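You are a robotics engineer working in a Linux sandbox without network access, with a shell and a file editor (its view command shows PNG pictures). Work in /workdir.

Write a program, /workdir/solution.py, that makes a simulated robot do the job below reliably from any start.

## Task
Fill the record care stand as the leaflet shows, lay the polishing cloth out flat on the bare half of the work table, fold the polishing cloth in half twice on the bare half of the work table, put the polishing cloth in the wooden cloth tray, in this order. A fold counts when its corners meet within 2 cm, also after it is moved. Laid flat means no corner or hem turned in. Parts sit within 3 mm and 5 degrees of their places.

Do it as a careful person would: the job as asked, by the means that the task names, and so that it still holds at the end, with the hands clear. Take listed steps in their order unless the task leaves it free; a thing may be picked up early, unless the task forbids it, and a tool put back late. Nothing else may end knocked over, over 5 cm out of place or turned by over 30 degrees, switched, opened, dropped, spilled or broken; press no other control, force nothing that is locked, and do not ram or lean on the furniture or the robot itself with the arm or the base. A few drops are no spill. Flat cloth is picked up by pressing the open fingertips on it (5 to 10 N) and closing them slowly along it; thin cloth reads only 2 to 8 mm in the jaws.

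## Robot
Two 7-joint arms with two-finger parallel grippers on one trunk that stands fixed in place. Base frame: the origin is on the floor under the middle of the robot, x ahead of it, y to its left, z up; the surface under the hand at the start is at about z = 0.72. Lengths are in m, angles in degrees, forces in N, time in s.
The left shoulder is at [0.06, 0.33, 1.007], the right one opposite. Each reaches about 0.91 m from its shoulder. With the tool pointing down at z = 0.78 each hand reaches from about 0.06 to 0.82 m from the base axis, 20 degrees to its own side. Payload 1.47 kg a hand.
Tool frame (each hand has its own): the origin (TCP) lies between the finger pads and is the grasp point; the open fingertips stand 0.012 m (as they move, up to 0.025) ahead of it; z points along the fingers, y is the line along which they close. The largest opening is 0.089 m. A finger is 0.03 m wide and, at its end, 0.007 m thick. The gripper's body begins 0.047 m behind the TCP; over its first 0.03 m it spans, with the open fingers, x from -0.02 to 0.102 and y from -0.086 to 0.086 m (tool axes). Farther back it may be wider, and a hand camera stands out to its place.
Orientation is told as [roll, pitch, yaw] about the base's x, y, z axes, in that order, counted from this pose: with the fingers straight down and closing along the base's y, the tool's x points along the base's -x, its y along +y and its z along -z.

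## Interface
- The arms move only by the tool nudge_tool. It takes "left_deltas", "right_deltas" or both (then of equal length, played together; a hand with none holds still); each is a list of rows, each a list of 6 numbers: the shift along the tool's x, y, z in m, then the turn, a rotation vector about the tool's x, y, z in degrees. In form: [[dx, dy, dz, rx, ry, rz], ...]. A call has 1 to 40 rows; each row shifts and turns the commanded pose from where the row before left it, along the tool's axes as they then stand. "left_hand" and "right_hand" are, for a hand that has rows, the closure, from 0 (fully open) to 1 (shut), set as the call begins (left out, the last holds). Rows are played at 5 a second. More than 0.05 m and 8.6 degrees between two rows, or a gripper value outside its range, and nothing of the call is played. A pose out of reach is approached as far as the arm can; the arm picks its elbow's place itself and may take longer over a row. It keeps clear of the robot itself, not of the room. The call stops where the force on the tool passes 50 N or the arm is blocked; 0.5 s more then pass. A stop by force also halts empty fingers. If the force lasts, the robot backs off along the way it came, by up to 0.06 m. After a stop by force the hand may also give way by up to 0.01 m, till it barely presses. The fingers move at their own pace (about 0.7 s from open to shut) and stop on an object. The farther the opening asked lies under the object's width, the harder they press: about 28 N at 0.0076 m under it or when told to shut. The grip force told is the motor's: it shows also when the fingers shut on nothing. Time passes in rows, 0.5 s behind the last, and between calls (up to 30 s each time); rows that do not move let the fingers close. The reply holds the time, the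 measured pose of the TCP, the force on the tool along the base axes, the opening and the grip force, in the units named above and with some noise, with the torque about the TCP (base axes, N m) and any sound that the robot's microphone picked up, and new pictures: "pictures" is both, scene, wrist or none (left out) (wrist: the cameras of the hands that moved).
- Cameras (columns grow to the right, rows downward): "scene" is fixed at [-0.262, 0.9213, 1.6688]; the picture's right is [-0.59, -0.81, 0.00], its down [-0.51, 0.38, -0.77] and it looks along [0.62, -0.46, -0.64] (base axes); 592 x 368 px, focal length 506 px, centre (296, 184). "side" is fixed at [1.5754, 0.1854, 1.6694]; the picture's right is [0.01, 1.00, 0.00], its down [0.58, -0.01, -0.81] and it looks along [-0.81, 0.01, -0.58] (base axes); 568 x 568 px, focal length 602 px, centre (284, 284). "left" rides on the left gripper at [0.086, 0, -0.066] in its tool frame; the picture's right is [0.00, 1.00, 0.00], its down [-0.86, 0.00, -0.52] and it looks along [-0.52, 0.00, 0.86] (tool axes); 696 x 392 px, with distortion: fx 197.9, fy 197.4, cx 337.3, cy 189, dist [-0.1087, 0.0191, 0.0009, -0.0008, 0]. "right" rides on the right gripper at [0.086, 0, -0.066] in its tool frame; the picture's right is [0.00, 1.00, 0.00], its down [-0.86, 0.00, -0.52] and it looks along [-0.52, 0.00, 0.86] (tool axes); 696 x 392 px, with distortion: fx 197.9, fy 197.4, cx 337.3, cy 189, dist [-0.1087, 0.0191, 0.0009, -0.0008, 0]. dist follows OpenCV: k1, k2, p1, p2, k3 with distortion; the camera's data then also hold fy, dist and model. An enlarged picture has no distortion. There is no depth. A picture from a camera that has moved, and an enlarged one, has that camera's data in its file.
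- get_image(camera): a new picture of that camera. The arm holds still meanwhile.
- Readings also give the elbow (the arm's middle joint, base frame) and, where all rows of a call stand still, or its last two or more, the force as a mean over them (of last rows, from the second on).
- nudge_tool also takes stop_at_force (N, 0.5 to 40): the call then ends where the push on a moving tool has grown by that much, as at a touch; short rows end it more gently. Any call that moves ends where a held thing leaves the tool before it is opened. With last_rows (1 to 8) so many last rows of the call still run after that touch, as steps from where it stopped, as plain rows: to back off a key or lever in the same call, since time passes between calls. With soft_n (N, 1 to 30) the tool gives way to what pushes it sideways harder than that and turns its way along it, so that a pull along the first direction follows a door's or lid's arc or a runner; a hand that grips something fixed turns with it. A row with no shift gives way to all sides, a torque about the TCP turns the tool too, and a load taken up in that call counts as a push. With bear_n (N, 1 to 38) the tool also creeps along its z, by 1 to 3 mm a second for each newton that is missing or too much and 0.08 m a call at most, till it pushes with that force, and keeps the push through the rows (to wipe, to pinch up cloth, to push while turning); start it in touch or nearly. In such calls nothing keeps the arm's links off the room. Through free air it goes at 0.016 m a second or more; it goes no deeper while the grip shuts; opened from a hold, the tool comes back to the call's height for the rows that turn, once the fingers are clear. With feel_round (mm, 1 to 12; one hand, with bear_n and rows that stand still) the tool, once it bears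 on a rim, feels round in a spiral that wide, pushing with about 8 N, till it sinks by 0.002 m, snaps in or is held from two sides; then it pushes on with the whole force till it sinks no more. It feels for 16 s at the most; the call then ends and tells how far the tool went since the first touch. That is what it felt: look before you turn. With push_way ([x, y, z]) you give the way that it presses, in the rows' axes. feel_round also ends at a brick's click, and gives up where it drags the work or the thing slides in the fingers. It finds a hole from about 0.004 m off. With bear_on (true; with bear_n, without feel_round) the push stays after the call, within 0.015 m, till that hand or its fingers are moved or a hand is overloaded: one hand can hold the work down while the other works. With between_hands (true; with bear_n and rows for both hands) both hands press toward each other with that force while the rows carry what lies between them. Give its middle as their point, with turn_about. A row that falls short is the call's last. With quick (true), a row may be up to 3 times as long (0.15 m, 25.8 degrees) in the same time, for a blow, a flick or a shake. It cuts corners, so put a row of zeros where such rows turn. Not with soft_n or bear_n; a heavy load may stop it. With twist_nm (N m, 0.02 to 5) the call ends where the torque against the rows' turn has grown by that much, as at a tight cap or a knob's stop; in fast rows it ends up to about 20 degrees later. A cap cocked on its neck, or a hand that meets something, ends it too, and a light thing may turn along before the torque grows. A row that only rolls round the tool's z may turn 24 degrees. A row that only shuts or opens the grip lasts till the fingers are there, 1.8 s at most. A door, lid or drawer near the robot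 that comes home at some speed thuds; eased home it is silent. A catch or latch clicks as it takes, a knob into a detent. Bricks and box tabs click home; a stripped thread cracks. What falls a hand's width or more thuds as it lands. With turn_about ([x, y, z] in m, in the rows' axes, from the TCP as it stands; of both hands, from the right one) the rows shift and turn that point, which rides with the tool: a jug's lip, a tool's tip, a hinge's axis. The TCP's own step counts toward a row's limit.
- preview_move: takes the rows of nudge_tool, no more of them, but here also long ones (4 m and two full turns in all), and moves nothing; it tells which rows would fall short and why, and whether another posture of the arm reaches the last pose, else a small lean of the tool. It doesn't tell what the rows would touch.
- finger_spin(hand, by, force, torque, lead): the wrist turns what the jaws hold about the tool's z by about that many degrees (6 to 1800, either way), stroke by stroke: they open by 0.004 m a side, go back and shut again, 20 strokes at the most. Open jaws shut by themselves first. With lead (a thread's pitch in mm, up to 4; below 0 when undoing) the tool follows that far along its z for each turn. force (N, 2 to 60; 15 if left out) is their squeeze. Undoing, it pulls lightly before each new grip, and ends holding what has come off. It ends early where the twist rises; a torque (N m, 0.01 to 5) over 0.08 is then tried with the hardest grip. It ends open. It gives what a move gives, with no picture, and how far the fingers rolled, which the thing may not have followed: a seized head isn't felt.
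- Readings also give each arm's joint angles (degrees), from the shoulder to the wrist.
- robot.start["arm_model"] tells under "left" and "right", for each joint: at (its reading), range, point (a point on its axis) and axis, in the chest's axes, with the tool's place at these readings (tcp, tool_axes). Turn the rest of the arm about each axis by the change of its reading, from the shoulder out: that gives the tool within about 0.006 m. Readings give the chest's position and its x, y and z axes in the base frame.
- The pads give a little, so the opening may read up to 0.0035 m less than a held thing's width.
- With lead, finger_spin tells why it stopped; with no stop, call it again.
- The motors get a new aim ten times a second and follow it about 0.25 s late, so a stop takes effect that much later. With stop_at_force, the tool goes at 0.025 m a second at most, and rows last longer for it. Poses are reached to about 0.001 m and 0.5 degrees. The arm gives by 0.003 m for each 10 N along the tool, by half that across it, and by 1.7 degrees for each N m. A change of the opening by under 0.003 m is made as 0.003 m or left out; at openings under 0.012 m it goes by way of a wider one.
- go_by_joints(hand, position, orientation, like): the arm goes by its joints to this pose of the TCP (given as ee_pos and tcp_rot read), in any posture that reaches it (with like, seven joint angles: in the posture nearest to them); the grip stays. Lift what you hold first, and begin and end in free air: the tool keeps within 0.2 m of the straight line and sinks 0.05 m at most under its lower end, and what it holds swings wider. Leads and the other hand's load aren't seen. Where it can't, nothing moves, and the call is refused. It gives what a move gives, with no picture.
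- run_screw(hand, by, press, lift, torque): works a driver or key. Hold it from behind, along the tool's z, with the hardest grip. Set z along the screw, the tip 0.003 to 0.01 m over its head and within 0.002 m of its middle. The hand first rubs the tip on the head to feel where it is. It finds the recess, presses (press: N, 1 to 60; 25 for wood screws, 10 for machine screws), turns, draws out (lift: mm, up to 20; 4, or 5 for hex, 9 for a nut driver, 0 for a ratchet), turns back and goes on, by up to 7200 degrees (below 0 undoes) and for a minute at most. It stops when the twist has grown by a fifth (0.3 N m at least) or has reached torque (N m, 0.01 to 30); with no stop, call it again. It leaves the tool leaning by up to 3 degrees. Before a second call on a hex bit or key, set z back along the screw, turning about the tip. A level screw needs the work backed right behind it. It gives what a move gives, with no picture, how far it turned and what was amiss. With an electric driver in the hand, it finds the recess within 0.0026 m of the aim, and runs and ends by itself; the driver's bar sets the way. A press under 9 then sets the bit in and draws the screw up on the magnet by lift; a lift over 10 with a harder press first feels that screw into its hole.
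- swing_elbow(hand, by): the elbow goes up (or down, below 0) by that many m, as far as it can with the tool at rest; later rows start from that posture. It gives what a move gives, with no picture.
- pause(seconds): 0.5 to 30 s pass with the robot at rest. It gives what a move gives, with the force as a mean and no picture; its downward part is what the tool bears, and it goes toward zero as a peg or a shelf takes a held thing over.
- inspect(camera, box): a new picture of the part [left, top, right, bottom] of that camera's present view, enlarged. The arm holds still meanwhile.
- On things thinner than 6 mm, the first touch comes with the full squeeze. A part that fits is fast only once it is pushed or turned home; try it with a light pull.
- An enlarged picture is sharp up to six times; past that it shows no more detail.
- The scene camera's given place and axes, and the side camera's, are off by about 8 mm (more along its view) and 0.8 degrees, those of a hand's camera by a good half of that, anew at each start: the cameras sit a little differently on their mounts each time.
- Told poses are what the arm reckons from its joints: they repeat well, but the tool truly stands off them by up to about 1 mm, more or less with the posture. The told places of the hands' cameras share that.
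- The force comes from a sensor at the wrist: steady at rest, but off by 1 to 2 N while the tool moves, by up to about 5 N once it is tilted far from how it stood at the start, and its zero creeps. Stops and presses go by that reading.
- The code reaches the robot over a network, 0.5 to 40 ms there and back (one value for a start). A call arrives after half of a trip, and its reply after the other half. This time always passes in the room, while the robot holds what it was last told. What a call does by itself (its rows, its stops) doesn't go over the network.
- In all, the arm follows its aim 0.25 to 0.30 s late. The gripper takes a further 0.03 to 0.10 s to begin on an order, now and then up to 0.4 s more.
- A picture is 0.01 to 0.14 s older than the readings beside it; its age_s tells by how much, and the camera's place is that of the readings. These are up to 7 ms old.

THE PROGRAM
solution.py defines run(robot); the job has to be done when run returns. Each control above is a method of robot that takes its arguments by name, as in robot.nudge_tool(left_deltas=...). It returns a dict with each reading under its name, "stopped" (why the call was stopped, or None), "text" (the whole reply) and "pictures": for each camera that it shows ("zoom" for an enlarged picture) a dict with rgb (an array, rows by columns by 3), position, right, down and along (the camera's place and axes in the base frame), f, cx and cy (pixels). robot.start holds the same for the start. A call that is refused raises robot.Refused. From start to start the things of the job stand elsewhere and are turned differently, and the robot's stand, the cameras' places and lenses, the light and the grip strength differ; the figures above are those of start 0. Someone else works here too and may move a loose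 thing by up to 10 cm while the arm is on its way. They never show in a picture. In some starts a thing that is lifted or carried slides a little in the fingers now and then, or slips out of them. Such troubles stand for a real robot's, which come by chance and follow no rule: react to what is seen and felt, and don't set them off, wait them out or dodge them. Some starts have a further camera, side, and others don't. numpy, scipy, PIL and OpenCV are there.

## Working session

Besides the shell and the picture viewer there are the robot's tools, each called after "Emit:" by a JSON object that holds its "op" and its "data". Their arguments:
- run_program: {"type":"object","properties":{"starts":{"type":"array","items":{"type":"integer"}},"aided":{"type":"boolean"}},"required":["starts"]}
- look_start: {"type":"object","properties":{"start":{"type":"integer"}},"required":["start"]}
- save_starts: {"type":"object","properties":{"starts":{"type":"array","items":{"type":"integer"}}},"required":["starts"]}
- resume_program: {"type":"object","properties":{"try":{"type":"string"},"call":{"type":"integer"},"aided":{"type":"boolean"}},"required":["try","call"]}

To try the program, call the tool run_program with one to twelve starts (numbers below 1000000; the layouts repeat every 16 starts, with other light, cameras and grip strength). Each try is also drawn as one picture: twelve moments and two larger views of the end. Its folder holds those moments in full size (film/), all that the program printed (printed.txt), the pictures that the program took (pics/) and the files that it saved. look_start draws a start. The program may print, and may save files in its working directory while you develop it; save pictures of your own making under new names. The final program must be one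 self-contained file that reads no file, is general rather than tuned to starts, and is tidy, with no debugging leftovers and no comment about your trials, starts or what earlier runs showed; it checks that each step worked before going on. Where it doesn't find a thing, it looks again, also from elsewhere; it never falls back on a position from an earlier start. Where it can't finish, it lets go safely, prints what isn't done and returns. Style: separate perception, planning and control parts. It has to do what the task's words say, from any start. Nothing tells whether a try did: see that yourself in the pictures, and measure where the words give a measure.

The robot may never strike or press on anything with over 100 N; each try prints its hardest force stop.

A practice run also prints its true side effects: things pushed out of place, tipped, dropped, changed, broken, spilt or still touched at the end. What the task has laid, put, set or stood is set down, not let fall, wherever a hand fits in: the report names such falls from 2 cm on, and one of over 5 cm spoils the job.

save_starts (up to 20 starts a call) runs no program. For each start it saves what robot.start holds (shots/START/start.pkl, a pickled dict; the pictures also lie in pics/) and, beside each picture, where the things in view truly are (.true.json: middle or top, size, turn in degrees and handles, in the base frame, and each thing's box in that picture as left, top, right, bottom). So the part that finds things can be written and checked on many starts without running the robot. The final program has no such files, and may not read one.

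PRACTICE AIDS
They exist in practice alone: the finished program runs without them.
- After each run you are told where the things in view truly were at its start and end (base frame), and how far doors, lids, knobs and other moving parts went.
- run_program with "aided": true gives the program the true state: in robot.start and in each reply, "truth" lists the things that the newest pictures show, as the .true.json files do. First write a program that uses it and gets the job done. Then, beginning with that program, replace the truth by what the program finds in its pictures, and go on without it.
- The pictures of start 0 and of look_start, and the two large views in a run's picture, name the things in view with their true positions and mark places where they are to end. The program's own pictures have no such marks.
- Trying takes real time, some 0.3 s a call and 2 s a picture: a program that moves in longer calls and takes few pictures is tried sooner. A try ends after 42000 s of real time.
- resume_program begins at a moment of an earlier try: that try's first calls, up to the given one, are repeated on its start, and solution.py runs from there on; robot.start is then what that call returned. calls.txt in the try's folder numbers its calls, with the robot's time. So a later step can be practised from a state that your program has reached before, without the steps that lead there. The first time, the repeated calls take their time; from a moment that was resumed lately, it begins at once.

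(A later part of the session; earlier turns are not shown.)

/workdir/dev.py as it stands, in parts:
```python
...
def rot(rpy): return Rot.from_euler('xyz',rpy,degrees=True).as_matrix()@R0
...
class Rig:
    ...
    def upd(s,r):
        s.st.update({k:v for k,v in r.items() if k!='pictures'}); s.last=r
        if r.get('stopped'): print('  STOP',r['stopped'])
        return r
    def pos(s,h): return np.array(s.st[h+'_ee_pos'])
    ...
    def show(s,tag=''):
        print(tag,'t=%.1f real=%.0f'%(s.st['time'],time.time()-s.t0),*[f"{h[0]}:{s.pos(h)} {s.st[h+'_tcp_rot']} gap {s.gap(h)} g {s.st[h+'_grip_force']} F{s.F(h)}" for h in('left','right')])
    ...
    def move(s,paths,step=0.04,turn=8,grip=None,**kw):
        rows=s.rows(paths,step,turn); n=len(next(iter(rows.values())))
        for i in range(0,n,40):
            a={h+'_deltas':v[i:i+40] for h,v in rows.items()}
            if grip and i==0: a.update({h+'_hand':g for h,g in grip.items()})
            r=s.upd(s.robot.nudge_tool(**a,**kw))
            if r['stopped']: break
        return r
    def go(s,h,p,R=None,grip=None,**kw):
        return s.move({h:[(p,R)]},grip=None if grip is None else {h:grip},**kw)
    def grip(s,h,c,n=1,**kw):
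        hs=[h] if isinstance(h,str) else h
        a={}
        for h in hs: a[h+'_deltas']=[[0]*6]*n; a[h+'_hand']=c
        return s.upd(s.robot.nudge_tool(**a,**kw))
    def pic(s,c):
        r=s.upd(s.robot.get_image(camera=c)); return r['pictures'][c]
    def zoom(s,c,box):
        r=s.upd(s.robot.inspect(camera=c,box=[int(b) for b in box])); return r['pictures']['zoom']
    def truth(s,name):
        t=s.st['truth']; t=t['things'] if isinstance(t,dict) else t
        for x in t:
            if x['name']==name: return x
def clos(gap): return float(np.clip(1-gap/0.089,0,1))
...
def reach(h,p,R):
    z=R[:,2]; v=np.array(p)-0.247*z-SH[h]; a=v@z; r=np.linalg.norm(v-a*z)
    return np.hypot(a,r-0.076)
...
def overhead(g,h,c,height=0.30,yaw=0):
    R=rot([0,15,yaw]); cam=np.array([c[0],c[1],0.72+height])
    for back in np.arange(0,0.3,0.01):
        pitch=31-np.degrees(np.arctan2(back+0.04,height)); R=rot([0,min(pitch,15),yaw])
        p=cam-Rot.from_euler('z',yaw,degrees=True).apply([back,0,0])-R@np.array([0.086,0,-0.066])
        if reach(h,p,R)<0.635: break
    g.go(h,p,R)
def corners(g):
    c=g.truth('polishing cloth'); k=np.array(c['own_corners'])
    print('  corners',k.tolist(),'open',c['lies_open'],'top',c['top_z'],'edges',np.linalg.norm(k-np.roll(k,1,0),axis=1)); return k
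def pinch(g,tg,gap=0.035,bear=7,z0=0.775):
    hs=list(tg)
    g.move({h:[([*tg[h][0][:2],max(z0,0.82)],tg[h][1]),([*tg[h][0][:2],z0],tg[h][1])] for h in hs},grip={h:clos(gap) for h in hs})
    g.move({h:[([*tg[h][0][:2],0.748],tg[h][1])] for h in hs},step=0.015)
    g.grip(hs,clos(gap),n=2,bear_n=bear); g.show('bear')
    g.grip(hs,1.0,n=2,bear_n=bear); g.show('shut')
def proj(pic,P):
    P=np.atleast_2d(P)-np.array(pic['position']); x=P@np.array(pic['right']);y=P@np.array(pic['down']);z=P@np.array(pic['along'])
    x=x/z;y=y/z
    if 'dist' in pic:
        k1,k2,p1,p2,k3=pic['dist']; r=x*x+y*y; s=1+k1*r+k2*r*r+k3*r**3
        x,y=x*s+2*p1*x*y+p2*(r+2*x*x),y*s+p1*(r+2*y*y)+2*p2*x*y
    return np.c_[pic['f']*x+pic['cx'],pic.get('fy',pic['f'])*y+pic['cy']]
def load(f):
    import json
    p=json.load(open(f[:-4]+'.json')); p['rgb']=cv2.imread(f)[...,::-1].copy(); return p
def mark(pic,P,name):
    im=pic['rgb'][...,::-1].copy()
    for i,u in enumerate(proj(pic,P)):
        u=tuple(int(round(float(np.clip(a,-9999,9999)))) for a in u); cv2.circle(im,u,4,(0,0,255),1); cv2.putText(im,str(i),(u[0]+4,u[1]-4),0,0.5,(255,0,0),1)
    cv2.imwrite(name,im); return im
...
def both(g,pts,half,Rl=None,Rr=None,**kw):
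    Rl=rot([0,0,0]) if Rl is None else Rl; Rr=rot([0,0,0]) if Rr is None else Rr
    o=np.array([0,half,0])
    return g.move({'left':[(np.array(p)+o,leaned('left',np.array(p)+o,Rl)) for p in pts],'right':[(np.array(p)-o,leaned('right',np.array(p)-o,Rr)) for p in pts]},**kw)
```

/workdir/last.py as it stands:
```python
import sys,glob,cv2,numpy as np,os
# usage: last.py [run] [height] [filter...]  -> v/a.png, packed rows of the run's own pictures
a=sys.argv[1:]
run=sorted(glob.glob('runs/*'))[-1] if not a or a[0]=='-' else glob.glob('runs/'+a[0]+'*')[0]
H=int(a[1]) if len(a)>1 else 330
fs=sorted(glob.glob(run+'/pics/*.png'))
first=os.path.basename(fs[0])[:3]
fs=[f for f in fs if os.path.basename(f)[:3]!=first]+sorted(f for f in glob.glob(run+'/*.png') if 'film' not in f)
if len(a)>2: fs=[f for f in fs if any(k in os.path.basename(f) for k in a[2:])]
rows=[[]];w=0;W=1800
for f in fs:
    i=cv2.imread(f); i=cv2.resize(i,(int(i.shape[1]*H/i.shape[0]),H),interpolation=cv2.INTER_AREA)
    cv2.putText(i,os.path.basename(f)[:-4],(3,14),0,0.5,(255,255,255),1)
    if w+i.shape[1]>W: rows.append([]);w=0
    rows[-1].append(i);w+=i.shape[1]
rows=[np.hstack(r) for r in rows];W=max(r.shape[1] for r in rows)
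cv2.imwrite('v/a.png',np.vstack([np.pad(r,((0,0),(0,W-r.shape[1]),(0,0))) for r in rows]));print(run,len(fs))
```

View /workdir/v/a.png

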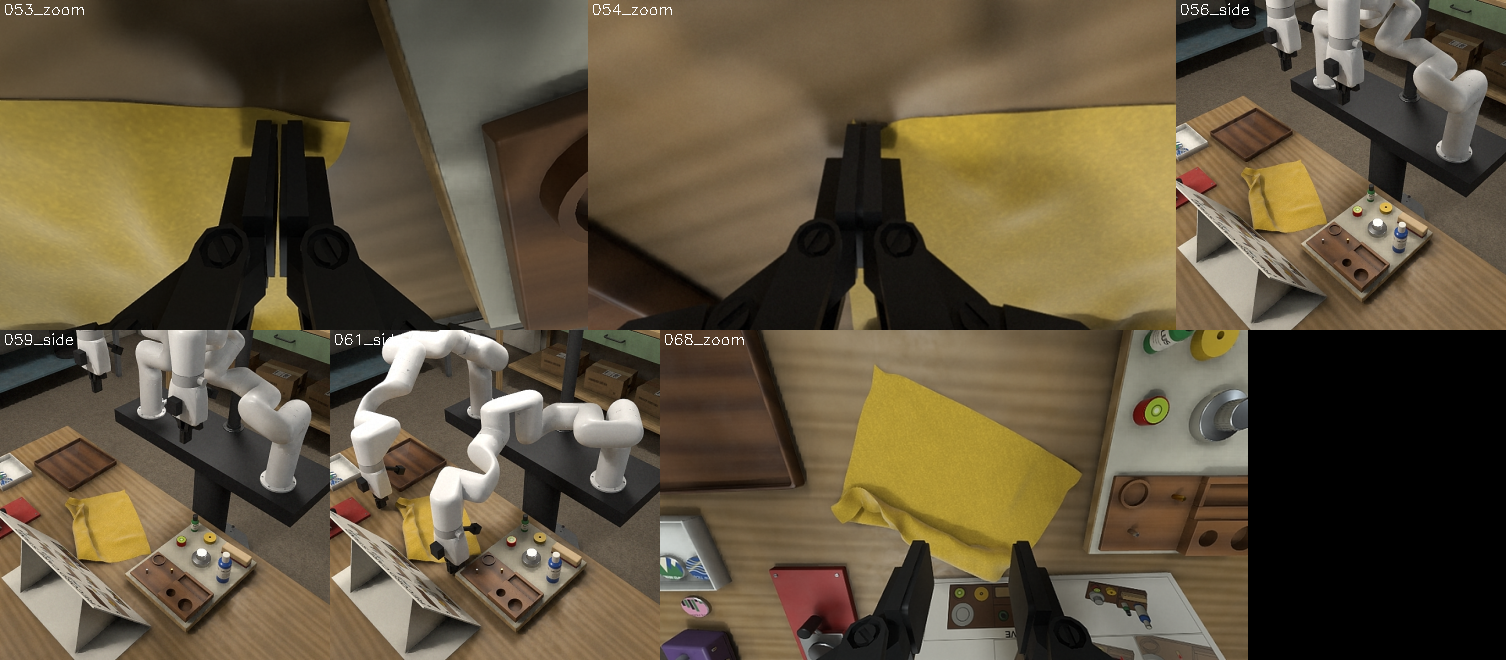

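```bash
cd /workdir; cat > solution.py <<'E'
import sys; sys.path.insert(0,'/workdir')
from dev import *
def run(robot):
    g=Rig(robot); k=corners(g)
    e=(k[3]-k[2])[:2]; e/=np.linalg.norm(e); n=np.array([e[1],-e[0]]); yaw=np.degrees(np.arctan2(n[1],n[0]))
    for gap,a,b,dy in [(0.06,0.04,0.02,0),(0.045,0.025,0.025,-45),(0.05,0.02,0.018,0)]:
        k=corners(g)
        pl=k[3][:2]-e*(a+0.06)+n*b; pr=k[2][:2]+e*a+n*b
        T={'left':(pl,rot([0,0,yaw-(0 if dy==0 else -90)])),'right':(pr,rot([0,0,yaw+dy]))}
        if dy or a<0.03: T.pop('left')
        pinch(g,T,gap=gap); print([l for l in g.last['text'].split('\n') if not l.startswith(('left_','right_','chest'))])
        g.zoom('right',[220,130,460,330])
        g.move({h:[(g.pos(h)+[0,0,0.05],None)] for h in T},step=0.025); g.show('up')
        for h in T: g.zoom(h,[220,130,460,330])
        corners(g)
        g.move({h:[(g.pos(h)-[0,0,0.047],None)] for h in T},step=0.025)
        g.grip(list(T),clos(gap),n=2)
        g.move({h:[(g.pos(h)+[0,0,0.07],None)] for h in T}); g.zoom('right',[220,100,460,300])
E
```

```text
(no output)
```

Emit:
{"op": "resume_program", "data": {"try": "007_start9", "call": 34, "aided": true}}

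```text
start 9: the program ran to its end; ended at 96 s after 34 calls; force stops 0; side effects: none; picture: runs/009_start9/film.png
truly, at the start (base frame, m): record wash bottle middle [0.53, 0.465, 0.8], turned -90.0 degrees; stylus fluid vial middle [0.45, 0.285, 0.78], turned -90.0 degrees; record weight middle [0.525, 0.38, 0.766], turned -90.0 degrees; single adaptor middle [0.448, 0.346, 0.754], turned -90.0 degrees; velvet record brush middle [0.447, 0.446, 0.763], turned -86.0 degrees; bubble level middle [0.52, 0.295, 0.757], turned -90.0 degrees; polishing cloth middle [0.554, 0.084, 0.742], its own corners [[0.574, 0.063, 0.721], [0.636, 0.018, 0.725], [0.55, 0.124, 0.721], [0.448, 0.106, 0.721]], 21% lying open; bare half of the work table top [0.65, 0.31, 0.72], turned -90.0 degrees; tray top [0.507, -0.275, 0.725], turned -88.0 degrees; cream care board middle [0.565, 0.38, 0.734], turned -90.0 degrees; record care stand middle [0.65, 0.38, 0.76], turned -90.0 degrees
truly, at the end (base frame, m): record wash bottle middle [0.53, 0.465, 0.8], turned -90.0 degrees; stylus fluid vial middle [0.45, 0.285, 0.78], turned -90.0 degrees; record weight middle [0.525, 0.38, 0.766], turned -90.0 degrees; single adaptor middle [0.448, 0.346, 0.754], turned -90.0 degrees; velvet record brush middle [0.447, 0.446, 0.763], turned -86.0 degrees; bubble level middle [0.52, 0.295, 0.757], turned -90.0 degrees; polishing cloth middle [0.603, 0.028, 0.726], its own corners [[0.702, 0.116, 0.721], [0.63, -0.112, 0.747], [0.43, -0.049, 0.724], [0.543, 0.221, 0.721]], 66% lying open; bare half of the work table top [0.65, 0.31, 0.72], turned -90.0 degrees; tray top [0.507, -0.275, 0.725], turned -88.0 degrees; cream care board middle [0.565, 0.38, 0.734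], turned -90.0 degrees; wooden cloth tray middle [0.507, -0.275, 0.731], turned -88.0 degrees; record care stand middle [0.65, 0.38, 0.76], turned -90.0 degrees; leaflet middle [0.866, 0.215, 0.853], turned -89.0 degrees; pin badge middle [0.748, -0.36, 0.727], turned -97.0 degrees
truly, parts that move: badge press plunger slides from 0 (shut) to 31 (open) mm: -0 at the start, -0 to -0 on the way, -0 at the end; badge die slide slides from 0 (shut) to 100 (open) mm: 0 at the start, 0 to 0 on the way, 0 at the end
-0.5, -27.3] gap 0.0125 g 27.4 F[-4.6 -8.3  7. ] r:[ 0.5004 -0.0049  0.747 ] [1.7, -0.2, -26.3] gap 0.002 g 27.7 F[3.8 9.7 8.2]
['time: 63.6', "left joints allow a turn about the tool's z of: [310.0, -40.0]", "right joints allow a turn about the tool's z of: [210.0, -90.0]"]
up t=64.8 real=53 l:[0.5707 0.1307 0.7916] [-0.4, -0.2, -27.4] gap 0.0125 g 27.1 F[-5.2 -9.9 -0.3] r:[ 0.4994 -0.006   0.7913] [1.2, -0.1, -26.4] gap 0.002 g 27.6 F[ 4.7 10.  -0.3]
  corners [[0.708, 0.125, 0.721], [0.647, -0.098, 0.746], [0.476, -0.008, 0.757], [0.549, 0.182, 0.721]] open 0.54 top 0.782 edges [0.1689 0.2325 0.1936 0.2067]
  corners [[0.708, 0.125, 0.721], [0.65, -0.099, 0.745], [0.465, -0.023, 0.724], [0.555, 0.199, 0.721]] open 0.58 top 0.753 edges [0.17   0.2326 0.2011 0.2396]
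bear t=74.2 real=94 l:[0.5726 0.1381 0.8156] [0.3, -0.1, -26.9] gap 0.0597 g 0.0 F[-0.3  0.2  0.3] r:[ 0.4988 -0.0118  0.7447] [0.0, -0.2, -71.7] gap 0.0452 g 0.5 F[-0.7 -0.6  3.8]
shut t=80.0 real=118 l:[0.5726 0.1381 0.8157] [0.3, -0.1, -26.9] gap 0.0597 g 0.0 F[-0.3  0.4  0.4] r:[ 0.4991 -0.011   0.7455] [0.4, 0.1, -71.8] gap 0.0 g 1.3 F[-0.7 -0.1  6. ]
['time: 80.0', "right joints allow a turn about the tool's z of: [170.0, -140.0]"]
up t=81.2 real=124 l:[0.5727 0.1381 0.8156] [0.3, -0.1, -26.9] gap 0.0597 g 0.1 F[-0.3  0.4  0.4] r:[ 0.4988 -0.0117  0.792 ] [-0.1, 0.0, -71.8] gap 0.0 g 0.1 F[ 0.2  0.  -0.1]
  corners [[0.708, 0.125, 0.721], [0.649, -0.101, 0.746], [0.463, -0.024, 0.723], [0.555, 0.2, 0.721]] open 0.6 top 0.753 edges [0.1704 0.2349 0.2026 0.2422]
  corners [[0.708, 0.124, 0.721], [0.643, -0.106, 0.747], [0.438, -0.033, 0.722], [0.555, 0.208, 0.721]] open 0.63 top 0.753 edges [0.1745 0.2404 0.219  0.2679]
bear t=89.0 real=148 l:[0.5726 0.1381 0.8156] [0.3, -0.1, -26.9] gap 0.0597 g 0.0 F[-0.4  0.3  0.4] r:[ 0.4639 -0.0224  0.7436] [0.5, 0.3, -26.8] gap 0.0503 g 0.1 F[-0.6 -0.6  3.3]
shut t=91.2 real=159 l:[0.5726 0.1381 0.8157] [0.3, -0.1, -26.9] gap 0.0597 g 0.1 F[-0.2  0.3  0.3] r:[ 0.4651 -0.021   0.7458] [0.4, 0.0, -26.8] gap 0.002 g 28.0 F[-0.8 -0.4  8.4]
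['time: 91.2', "right joints allow a turn about the tool's z of: [210.0, -100.0]"]
up t=92.4 real=166 l:[0.5727 0.1381 0.8156] [0.3, -0.1, -26.9] gap 0.0597 g 0.0 F[-0.2  0.3  0.2] r:[ 0.4636 -0.0233  0.7911] [0.1, 0.3, -26.9] gap 0.002 g 28.1 F[-0.1 -0.2  0. ]
  corners [[0.701, 0.116, 0.721], [0.627, -0.112, 0.747], [0.445, -0.022, 0.754], [0.542, 0.221, 0.721]] open 0.63 top 0.78 edges [0.1905 0.2411 0.2032 0.2637]
```

```bash
cd /workdir; python3 last.py - 250
```

```text
runs/009_start9 10
```

View /workdir/v/a.png

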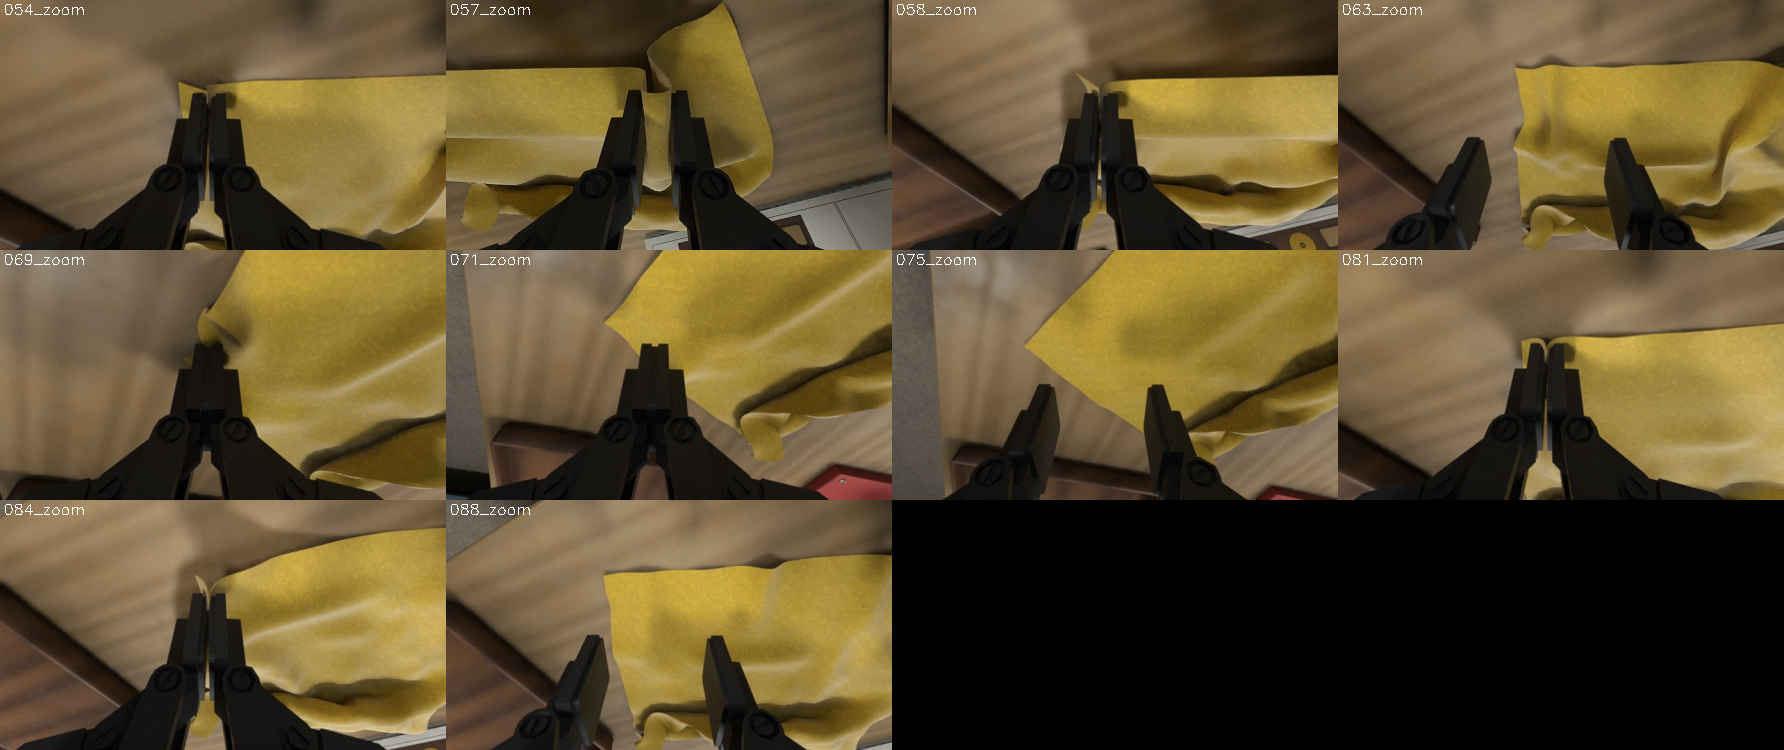

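```bash
cd /workdir
cat > solution.py <<'E'
import sys; sys.path.insert(0,'/workdir')
from dev import *
def run(robot):
    g=Rig(robot); k=corners(g)
    e=(k[3]-k[2])[:2]; e/=np.linalg.norm(e); n=np.array([e[1],-e[0]]); yaw=np.degrees(np.arctan2(n[1],n[0]))
    g.go('left',[0.5,0.3,0.9],rot([0,0,yaw]))
    pinch(g,{'right':(k[2][:2]+e*0.022+n*0.018,rot([0,0,yaw]))},gap=0.05)
    p=g.pos('right'); g.move({'right':[(p+[0,0,0.01],None),(p+[-0.03,-0.04,0.01],None),(p+[-0.01,-0.005,0.01],None)]},step=0.025)
    g.pic('left'); k=corners(g)
    pinch(g,{'left':(k[3][:2]-e*0.022+n*0.018,rot([0,0,yaw]))},gap=0.05)
    g.zoom('left',[240,130,440,330])
    both(g,[[0.5,0.05,0.85],[0.52,0.05,1.09]],0.115); g.show(); corners(g)
    both(g,[[0.52,0.05,1.09]],0.16,stop_at_force=2.5,step=0.005); g.show(); g.pic('side'); corners(g)
    half=(g.pos('left')[1]-g.pos('right')[1])/2-0.005
    both(g,[[0.72,0.05,1.09],[0.72,0.05,1.05]],half,step=0.03); g.show(); g.pic('side'); corners(g)
    both(g,[[0.66,0.05,1.0],[0.55,0.05,0.89],[0.44,0.05,0.77],[0.41,0.05,0.752]],half,step=0.035); g.show(); g.pic('side'); corners(g)
    g.grip(['left','right'],clos(0.04),n=2)
    both(g,[[0.41,0.05,0.85]],half)
    g.go('right',[0.4,-0.3,1.0],rot([0,0,0]))
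    overhead(g,'left',[0.60,0.05],0.36); g.zoom('left',[150,40,490,300]); corners(g)
E
```

```text
(no output)
```

Emit:
{"op": "resume_program", "data": {"try": "007_start9", "call": 34, "aided": true}}

```text
start 9: the program ran to its end; ended at 92 s after 24 calls; force stops 0; side effects: none; picture: runs/010_start9/film.png
truly, at the start (base frame, m): record wash bottle middle [0.53, 0.465, 0.8], turned -90.0 degrees; stylus fluid vial middle [0.45, 0.285, 0.78], turned -90.0 degrees; record weight middle [0.525, 0.38, 0.766], turned -90.0 degrees; single adaptor middle [0.448, 0.346, 0.754], turned -90.0 degrees; velvet record brush middle [0.447, 0.446, 0.763], turned -86.0 degrees; bubble level middle [0.52, 0.295, 0.757], turned -90.0 degrees; polishing cloth middle [0.554, 0.084, 0.742], its own corners [[0.574, 0.063, 0.721], [0.636, 0.018, 0.725], [0.55, 0.124, 0.721], [0.448, 0.106, 0.721]], 21% lying open; bare half of the work table top [0.65, 0.31, 0.72], turned -90.0 degrees; tray top [0.507, -0.275, 0.725], turned -88.0 degrees; cream care board middle [0.565, 0.38, 0.734], turned -90.0 degrees; record care stand middle [0.65, 0.38, 0.76], turned -90.0 degrees
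truly, at the end (base frame, m): record wash bottle middle [0.53, 0.465, 0.8], turned -90.0 degrees; stylus fluid vial middle [0.45, 0.285, 0.78], turned -90.0 degrees; record weight middle [0.525, 0.38, 0.766], turned -90.0 degrees; single adaptor middle [0.448, 0.346, 0.754], turned -90.0 degrees; velvet record brush middle [0.447, 0.446, 0.763], turned -86.0 degrees; bubble level middle [0.52, 0.295, 0.757], turned -90.0 degrees; polishing cloth middle [0.546, 0.047, 0.722], its own corners [[0.704, 0.197, 0.721], [0.631, -0.08, 0.721], [0.396, -0.083, 0.733], [0.409, 0.179, 0.721]], 92% lying open; bare half of the work table top [0.65, 0.31, 0.72], turned -90.0 degrees; tray top [0.507, -0.275, 0.725], turned -88.0 degrees; wooden cloth tray middle [0.507, -0.275, 0.731], turned -88.0 degrees; leaflet middle [0.866, 0.215, 0.853], turned -89.0 degrees; cream care board middle [0.565, 0.38, 0.734], turned -90.0 degrees; record care stand middle [0.65, 0.38, 0.76], turned -90.0 degrees; badge tray middle [0.72, -0.41, 0.732], turned -90.0 degrees; badge press plunger middle [0.92, -0.19, 0.857], slid to -0.0 (shut 0.0, open 0.031); pin badge middle [0.748, -0.36, 0.727], turned -97.0 degrees
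truly, parts that move: badge press plunger slides from 0 (shut) to 31 (open) mm: -0 at the start, -0 to -0 on the way, -0 at the end; badge die slide slides from 0 (shut) to 100 (open) mm: 0 at the start, 0 to 0 on the way, 0 at the end
[0.1, -0.1, -27.0] gap 0.0398 g 0.1 F[ 0.1  0.  -0.2] r:[ 0.488  -0.0267  0.7438] [0.3, 0.0, -26.9] gap 0.0495 g 0.1 F[-0.9 -0.1  3.3]
shut t=63.1 real=28 l:[0.5007 0.2998 0.8999] [0.1, -0.1, -27.0] gap 0.0398 g 0.0 F[ 0.1 -0.2 -0.1] r:[ 0.4891 -0.026   0.7456] [0.6, -0.3, -26.8] gap 0.002 g 28.4 F[-0.5  0.   8.4]
  corners [[0.695, 0.107, 0.721], [0.636, -0.122, 0.747], [0.468, -0.027, 0.738], [0.526, 0.192, 0.721]] open 0.6 top 0.752 edges [0.1892 0.2379 0.1932 0.2272]
bear t=68.9 real=64 l:[0.5323 0.165  0.7443] [0.0, 0.1, -26.9] gap 0.0499 g 1.1 F[-0.5  0.3  3.6] r:[ 0.4774 -0.0325  0.7511] [0.1, -0.1, -26.7] gap 0.002 g 28.2 F[-0.2 -0.1  0. ]
shut t=74.7 real=103 l:[0.5333 0.1632 0.7459] [-0.2, -0.5, -27.1] gap 0.0023 g 3.5 F[-1.1 -0.7  7.1] r:[ 0.4774 -0.0326  0.7511] [0.1, -0.1, -26.7] gap 0.002 g 27.9 F[ 0.  -0.4  0.1]
 t=77.5 real=126 l:[0.5201 0.1628 1.0869] [0.1, 0.2, 0.1] gap 0.0027 g 4.2 F[-0.4 -3.5 -0.4] r:[ 0.5188 -0.0643  1.0902] [0.3, -0.1, 0.0] gap 0.002 g 28.2 F[ 0.1  3.8 -0.6]
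  corners [[0.56, 0.192, 0.797], [0.524, -0.108, 0.814], [0.508, -0.064, 1.078], [0.505, 0.161, 1.047]] open 0.18 top 1.078 edges [0.2578 0.3026 0.2681 0.2271]
  STOP stopped in row 3 (left hand): the force on the tool changed by as much as was asked; the commanded pose now lies on the row's line, as far along as the tool got
 t=78.5 real=134 l:[0.5196 0.163  1.0876] [0.0, 0.2, 0.2] gap 0.0023 g 4.5 F[-0.4 -2.8 -0.2] r:[ 0.5183 -0.0638  1.0913] [0.5, -0.1, 0.0] gap 0.002 g 28.1 F[ 0.1  3.2 -0.3]
  corners [[0.542, 0.191, 0.797], [0.533, -0.111, 0.815], [0.508, -0.064, 1.079], [0.504, 0.159, 1.048]] open 0.16 top 1.079 edges [0.2559 0.3027 0.2693 0.2252]
 t=81.1 real=156 l:[0.7209 0.1597 1.0496] [-1.7, -8.7, 0.1] gap 0.0023 g 3.7 F[ 0.   0.2 -0.1] r:[ 0.7214 -0.0602  1.0482] [5.4, -13.8, -0.8] gap 0.002 g 27.9 F[ 0.2 -0.4 -0.2]
  corners [[0.732, 0.191, 0.762], [0.718, -0.111, 0.782], [0.714, -0.059, 1.033], [0.712, 0.155, 1.008]] open 0.16 top 1.041 edges [0.2494 0.303  0.2564 0.2155]
 t=84.7 real=181 l:[0.4096 0.1577 0.7513] [-0.1, 0.0, -0.1] gap 0.0023 g 3.2 F[0.2 0.6 0.1] r:[ 0.4097 -0.0593  0.7527] [-0.1, 0.1, 0.1] gap 0.002 g 27.5 F[-0.2 -0.1  0. ]
  corners [[0.704, 0.197, 0.721], [0.631, -0.08, 0.721], [0.4, -0.059, 0.74], [0.408, 0.154, 0.72]] open 0.87 top 0.746 edges [0.2991 0.2865 0.2327 0.2141]
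  corners [[0.704, 0.197, 0.721], [0.631, -0.08, 0.721], [0.396, -0.083, 0.733], [0.409, 0.179, 0.721]] open 0.92 top 0.745 edges [0.2955 0.2865 0.2353 0.2626]
```

```bash
cd /workdir; python3 last.py - 330
```

```text
runs/010_start9 6
```

View /workdir/v/a.png

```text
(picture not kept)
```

```bash
cd /workdir; ls runs; tail -3 runs/010_start9/calls.txt; python3 -c "
from dev import *
a=mark(load('runs/010_start9/pics/077_zoom.png'),[[0.704, 0.197, 0.721], [0.631, -0.08, 0.721], [0.396, -0.083, 0.733], [0.409, 0.179, 0.721]],'v/t.png')
cv2.imwrite('v/a.png',cv2.resize(a[:320,200:540],None,fx=2.2,fy=2.2,interpolation=cv2.INTER_CUBIC))"
```

```text
002_start12
003_start9
004_start9
005_start9
006_start9
007_start9
008_start9
009_start9
010_start9
56 89.7 s nudge_tool
57 91.9 s nudge_tool
58 91.9 s inspect
```

View /workdir/v/a.png

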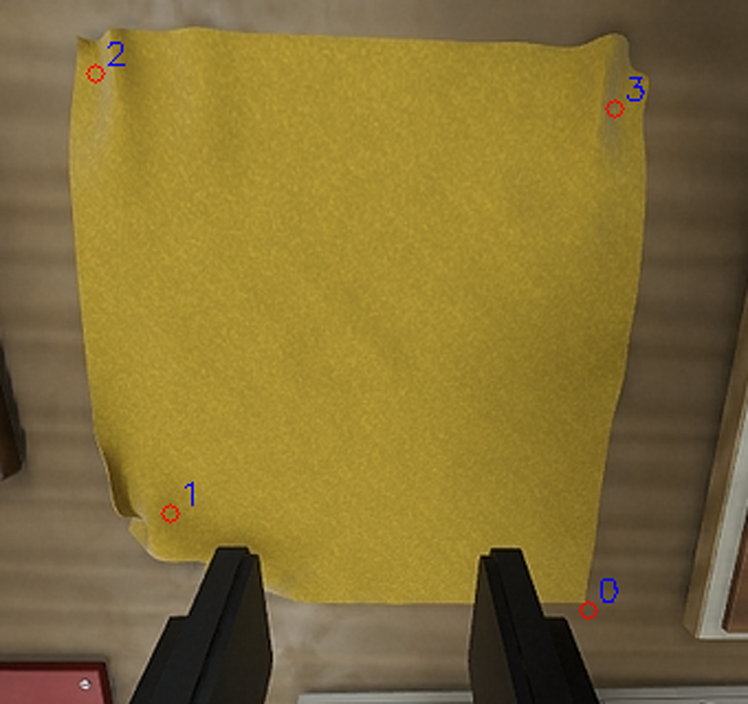

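```bash
cd /workdir
cat > solution.py <<'E'
import sys; sys.path.insert(0,'/workdir')
from dev import *
def look(g,h,target,dist,yaw,tilt,span):
    # camera axis tilted 'tilt' degrees forward of straight down
    R=rot([0,31.2-tilt,yaw]); al=R@np.array([-0.518,0,0.855]); cam=np.array(target)-al*dist
    p=cam-R@np.array([0.086,0,-0.066]); print('reach %.3f'%reach(h,p,R),end=' ')
    g.go(h,p,R); print(g.pos(h)-p,g.st[h+'_joint angles'])
    c=g.robot.start['pictures'][h]; w=c['f']*span/dist/2
    z=g.zoom(h,[c['cx']-w,c['cy']-w*0.56,c['cx']+w,c['cy']+w*0.56]); return z
def run(robot):
    g=Rig(robot); b=np.array(g.truth('cream care board')['centre']); b[2]=0.75; S=b+[0.085,0,0]
    D=[]
    def rec(z): D.append((z,g.pos('left'),g.R('left')))
    g.go('right',[0.40,-0.25,1.05],rot([0,0,-30]))
    print(g.st['left_joint angles'])
    r=g.upd(robot.go_by_joints(hand='left',position=[0.40,0.33,1.05],orientation=[0,0,45],like=[0,0,0,90,0,90,-135])); print(r['text'][-330:]); g.show(); print(g.st['left_joint angles'])
    for yaw,tilt,dist in [(35,25,0.34),(60,40,0.32),(100,25,0.32),(140,35,0.32),(90,10,0.28),(40,45,0.30)]:
        rec(look(g,'left',b,dist,yaw,tilt,0.46))
    for off,yaw,tilt in [([0,0.055,0.015],45,30),([0,-0.055,0],45,30),([0,-0.055,0],90,20),([0,0.055,0.015],90,30),([-0.125,0.0,0],60,40),([-0.2,-0.06,0],60,45),([-0.16,0.08,0.02],60,45)]:
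        rec(look(g,'left',S+off,0.25,yaw,tilt,0.22))
    pickle.dump((D,g.st['truth'],S),open('data.pkl','wb'))
    g.go('left',[0.5,0.2,0.95],rot([0,0,0]))
    for gap,yaw in [(0.089,0),(0.03,0),(0.03,90)]:
        g.go('left',[0.5,0.2,0.95],rot([0,0,yaw]),grip=clos(gap)); g.grip('left',clos(gap))
        u=proj(robot.start['pictures']['side'],[0.5,0.2,1.01])[0]
        g.zoom('side',[u[0]-70,max(0,u[1]-70),u[0]+70,u[1]+70])
    g.show()
E
```

```text
(no output)
```

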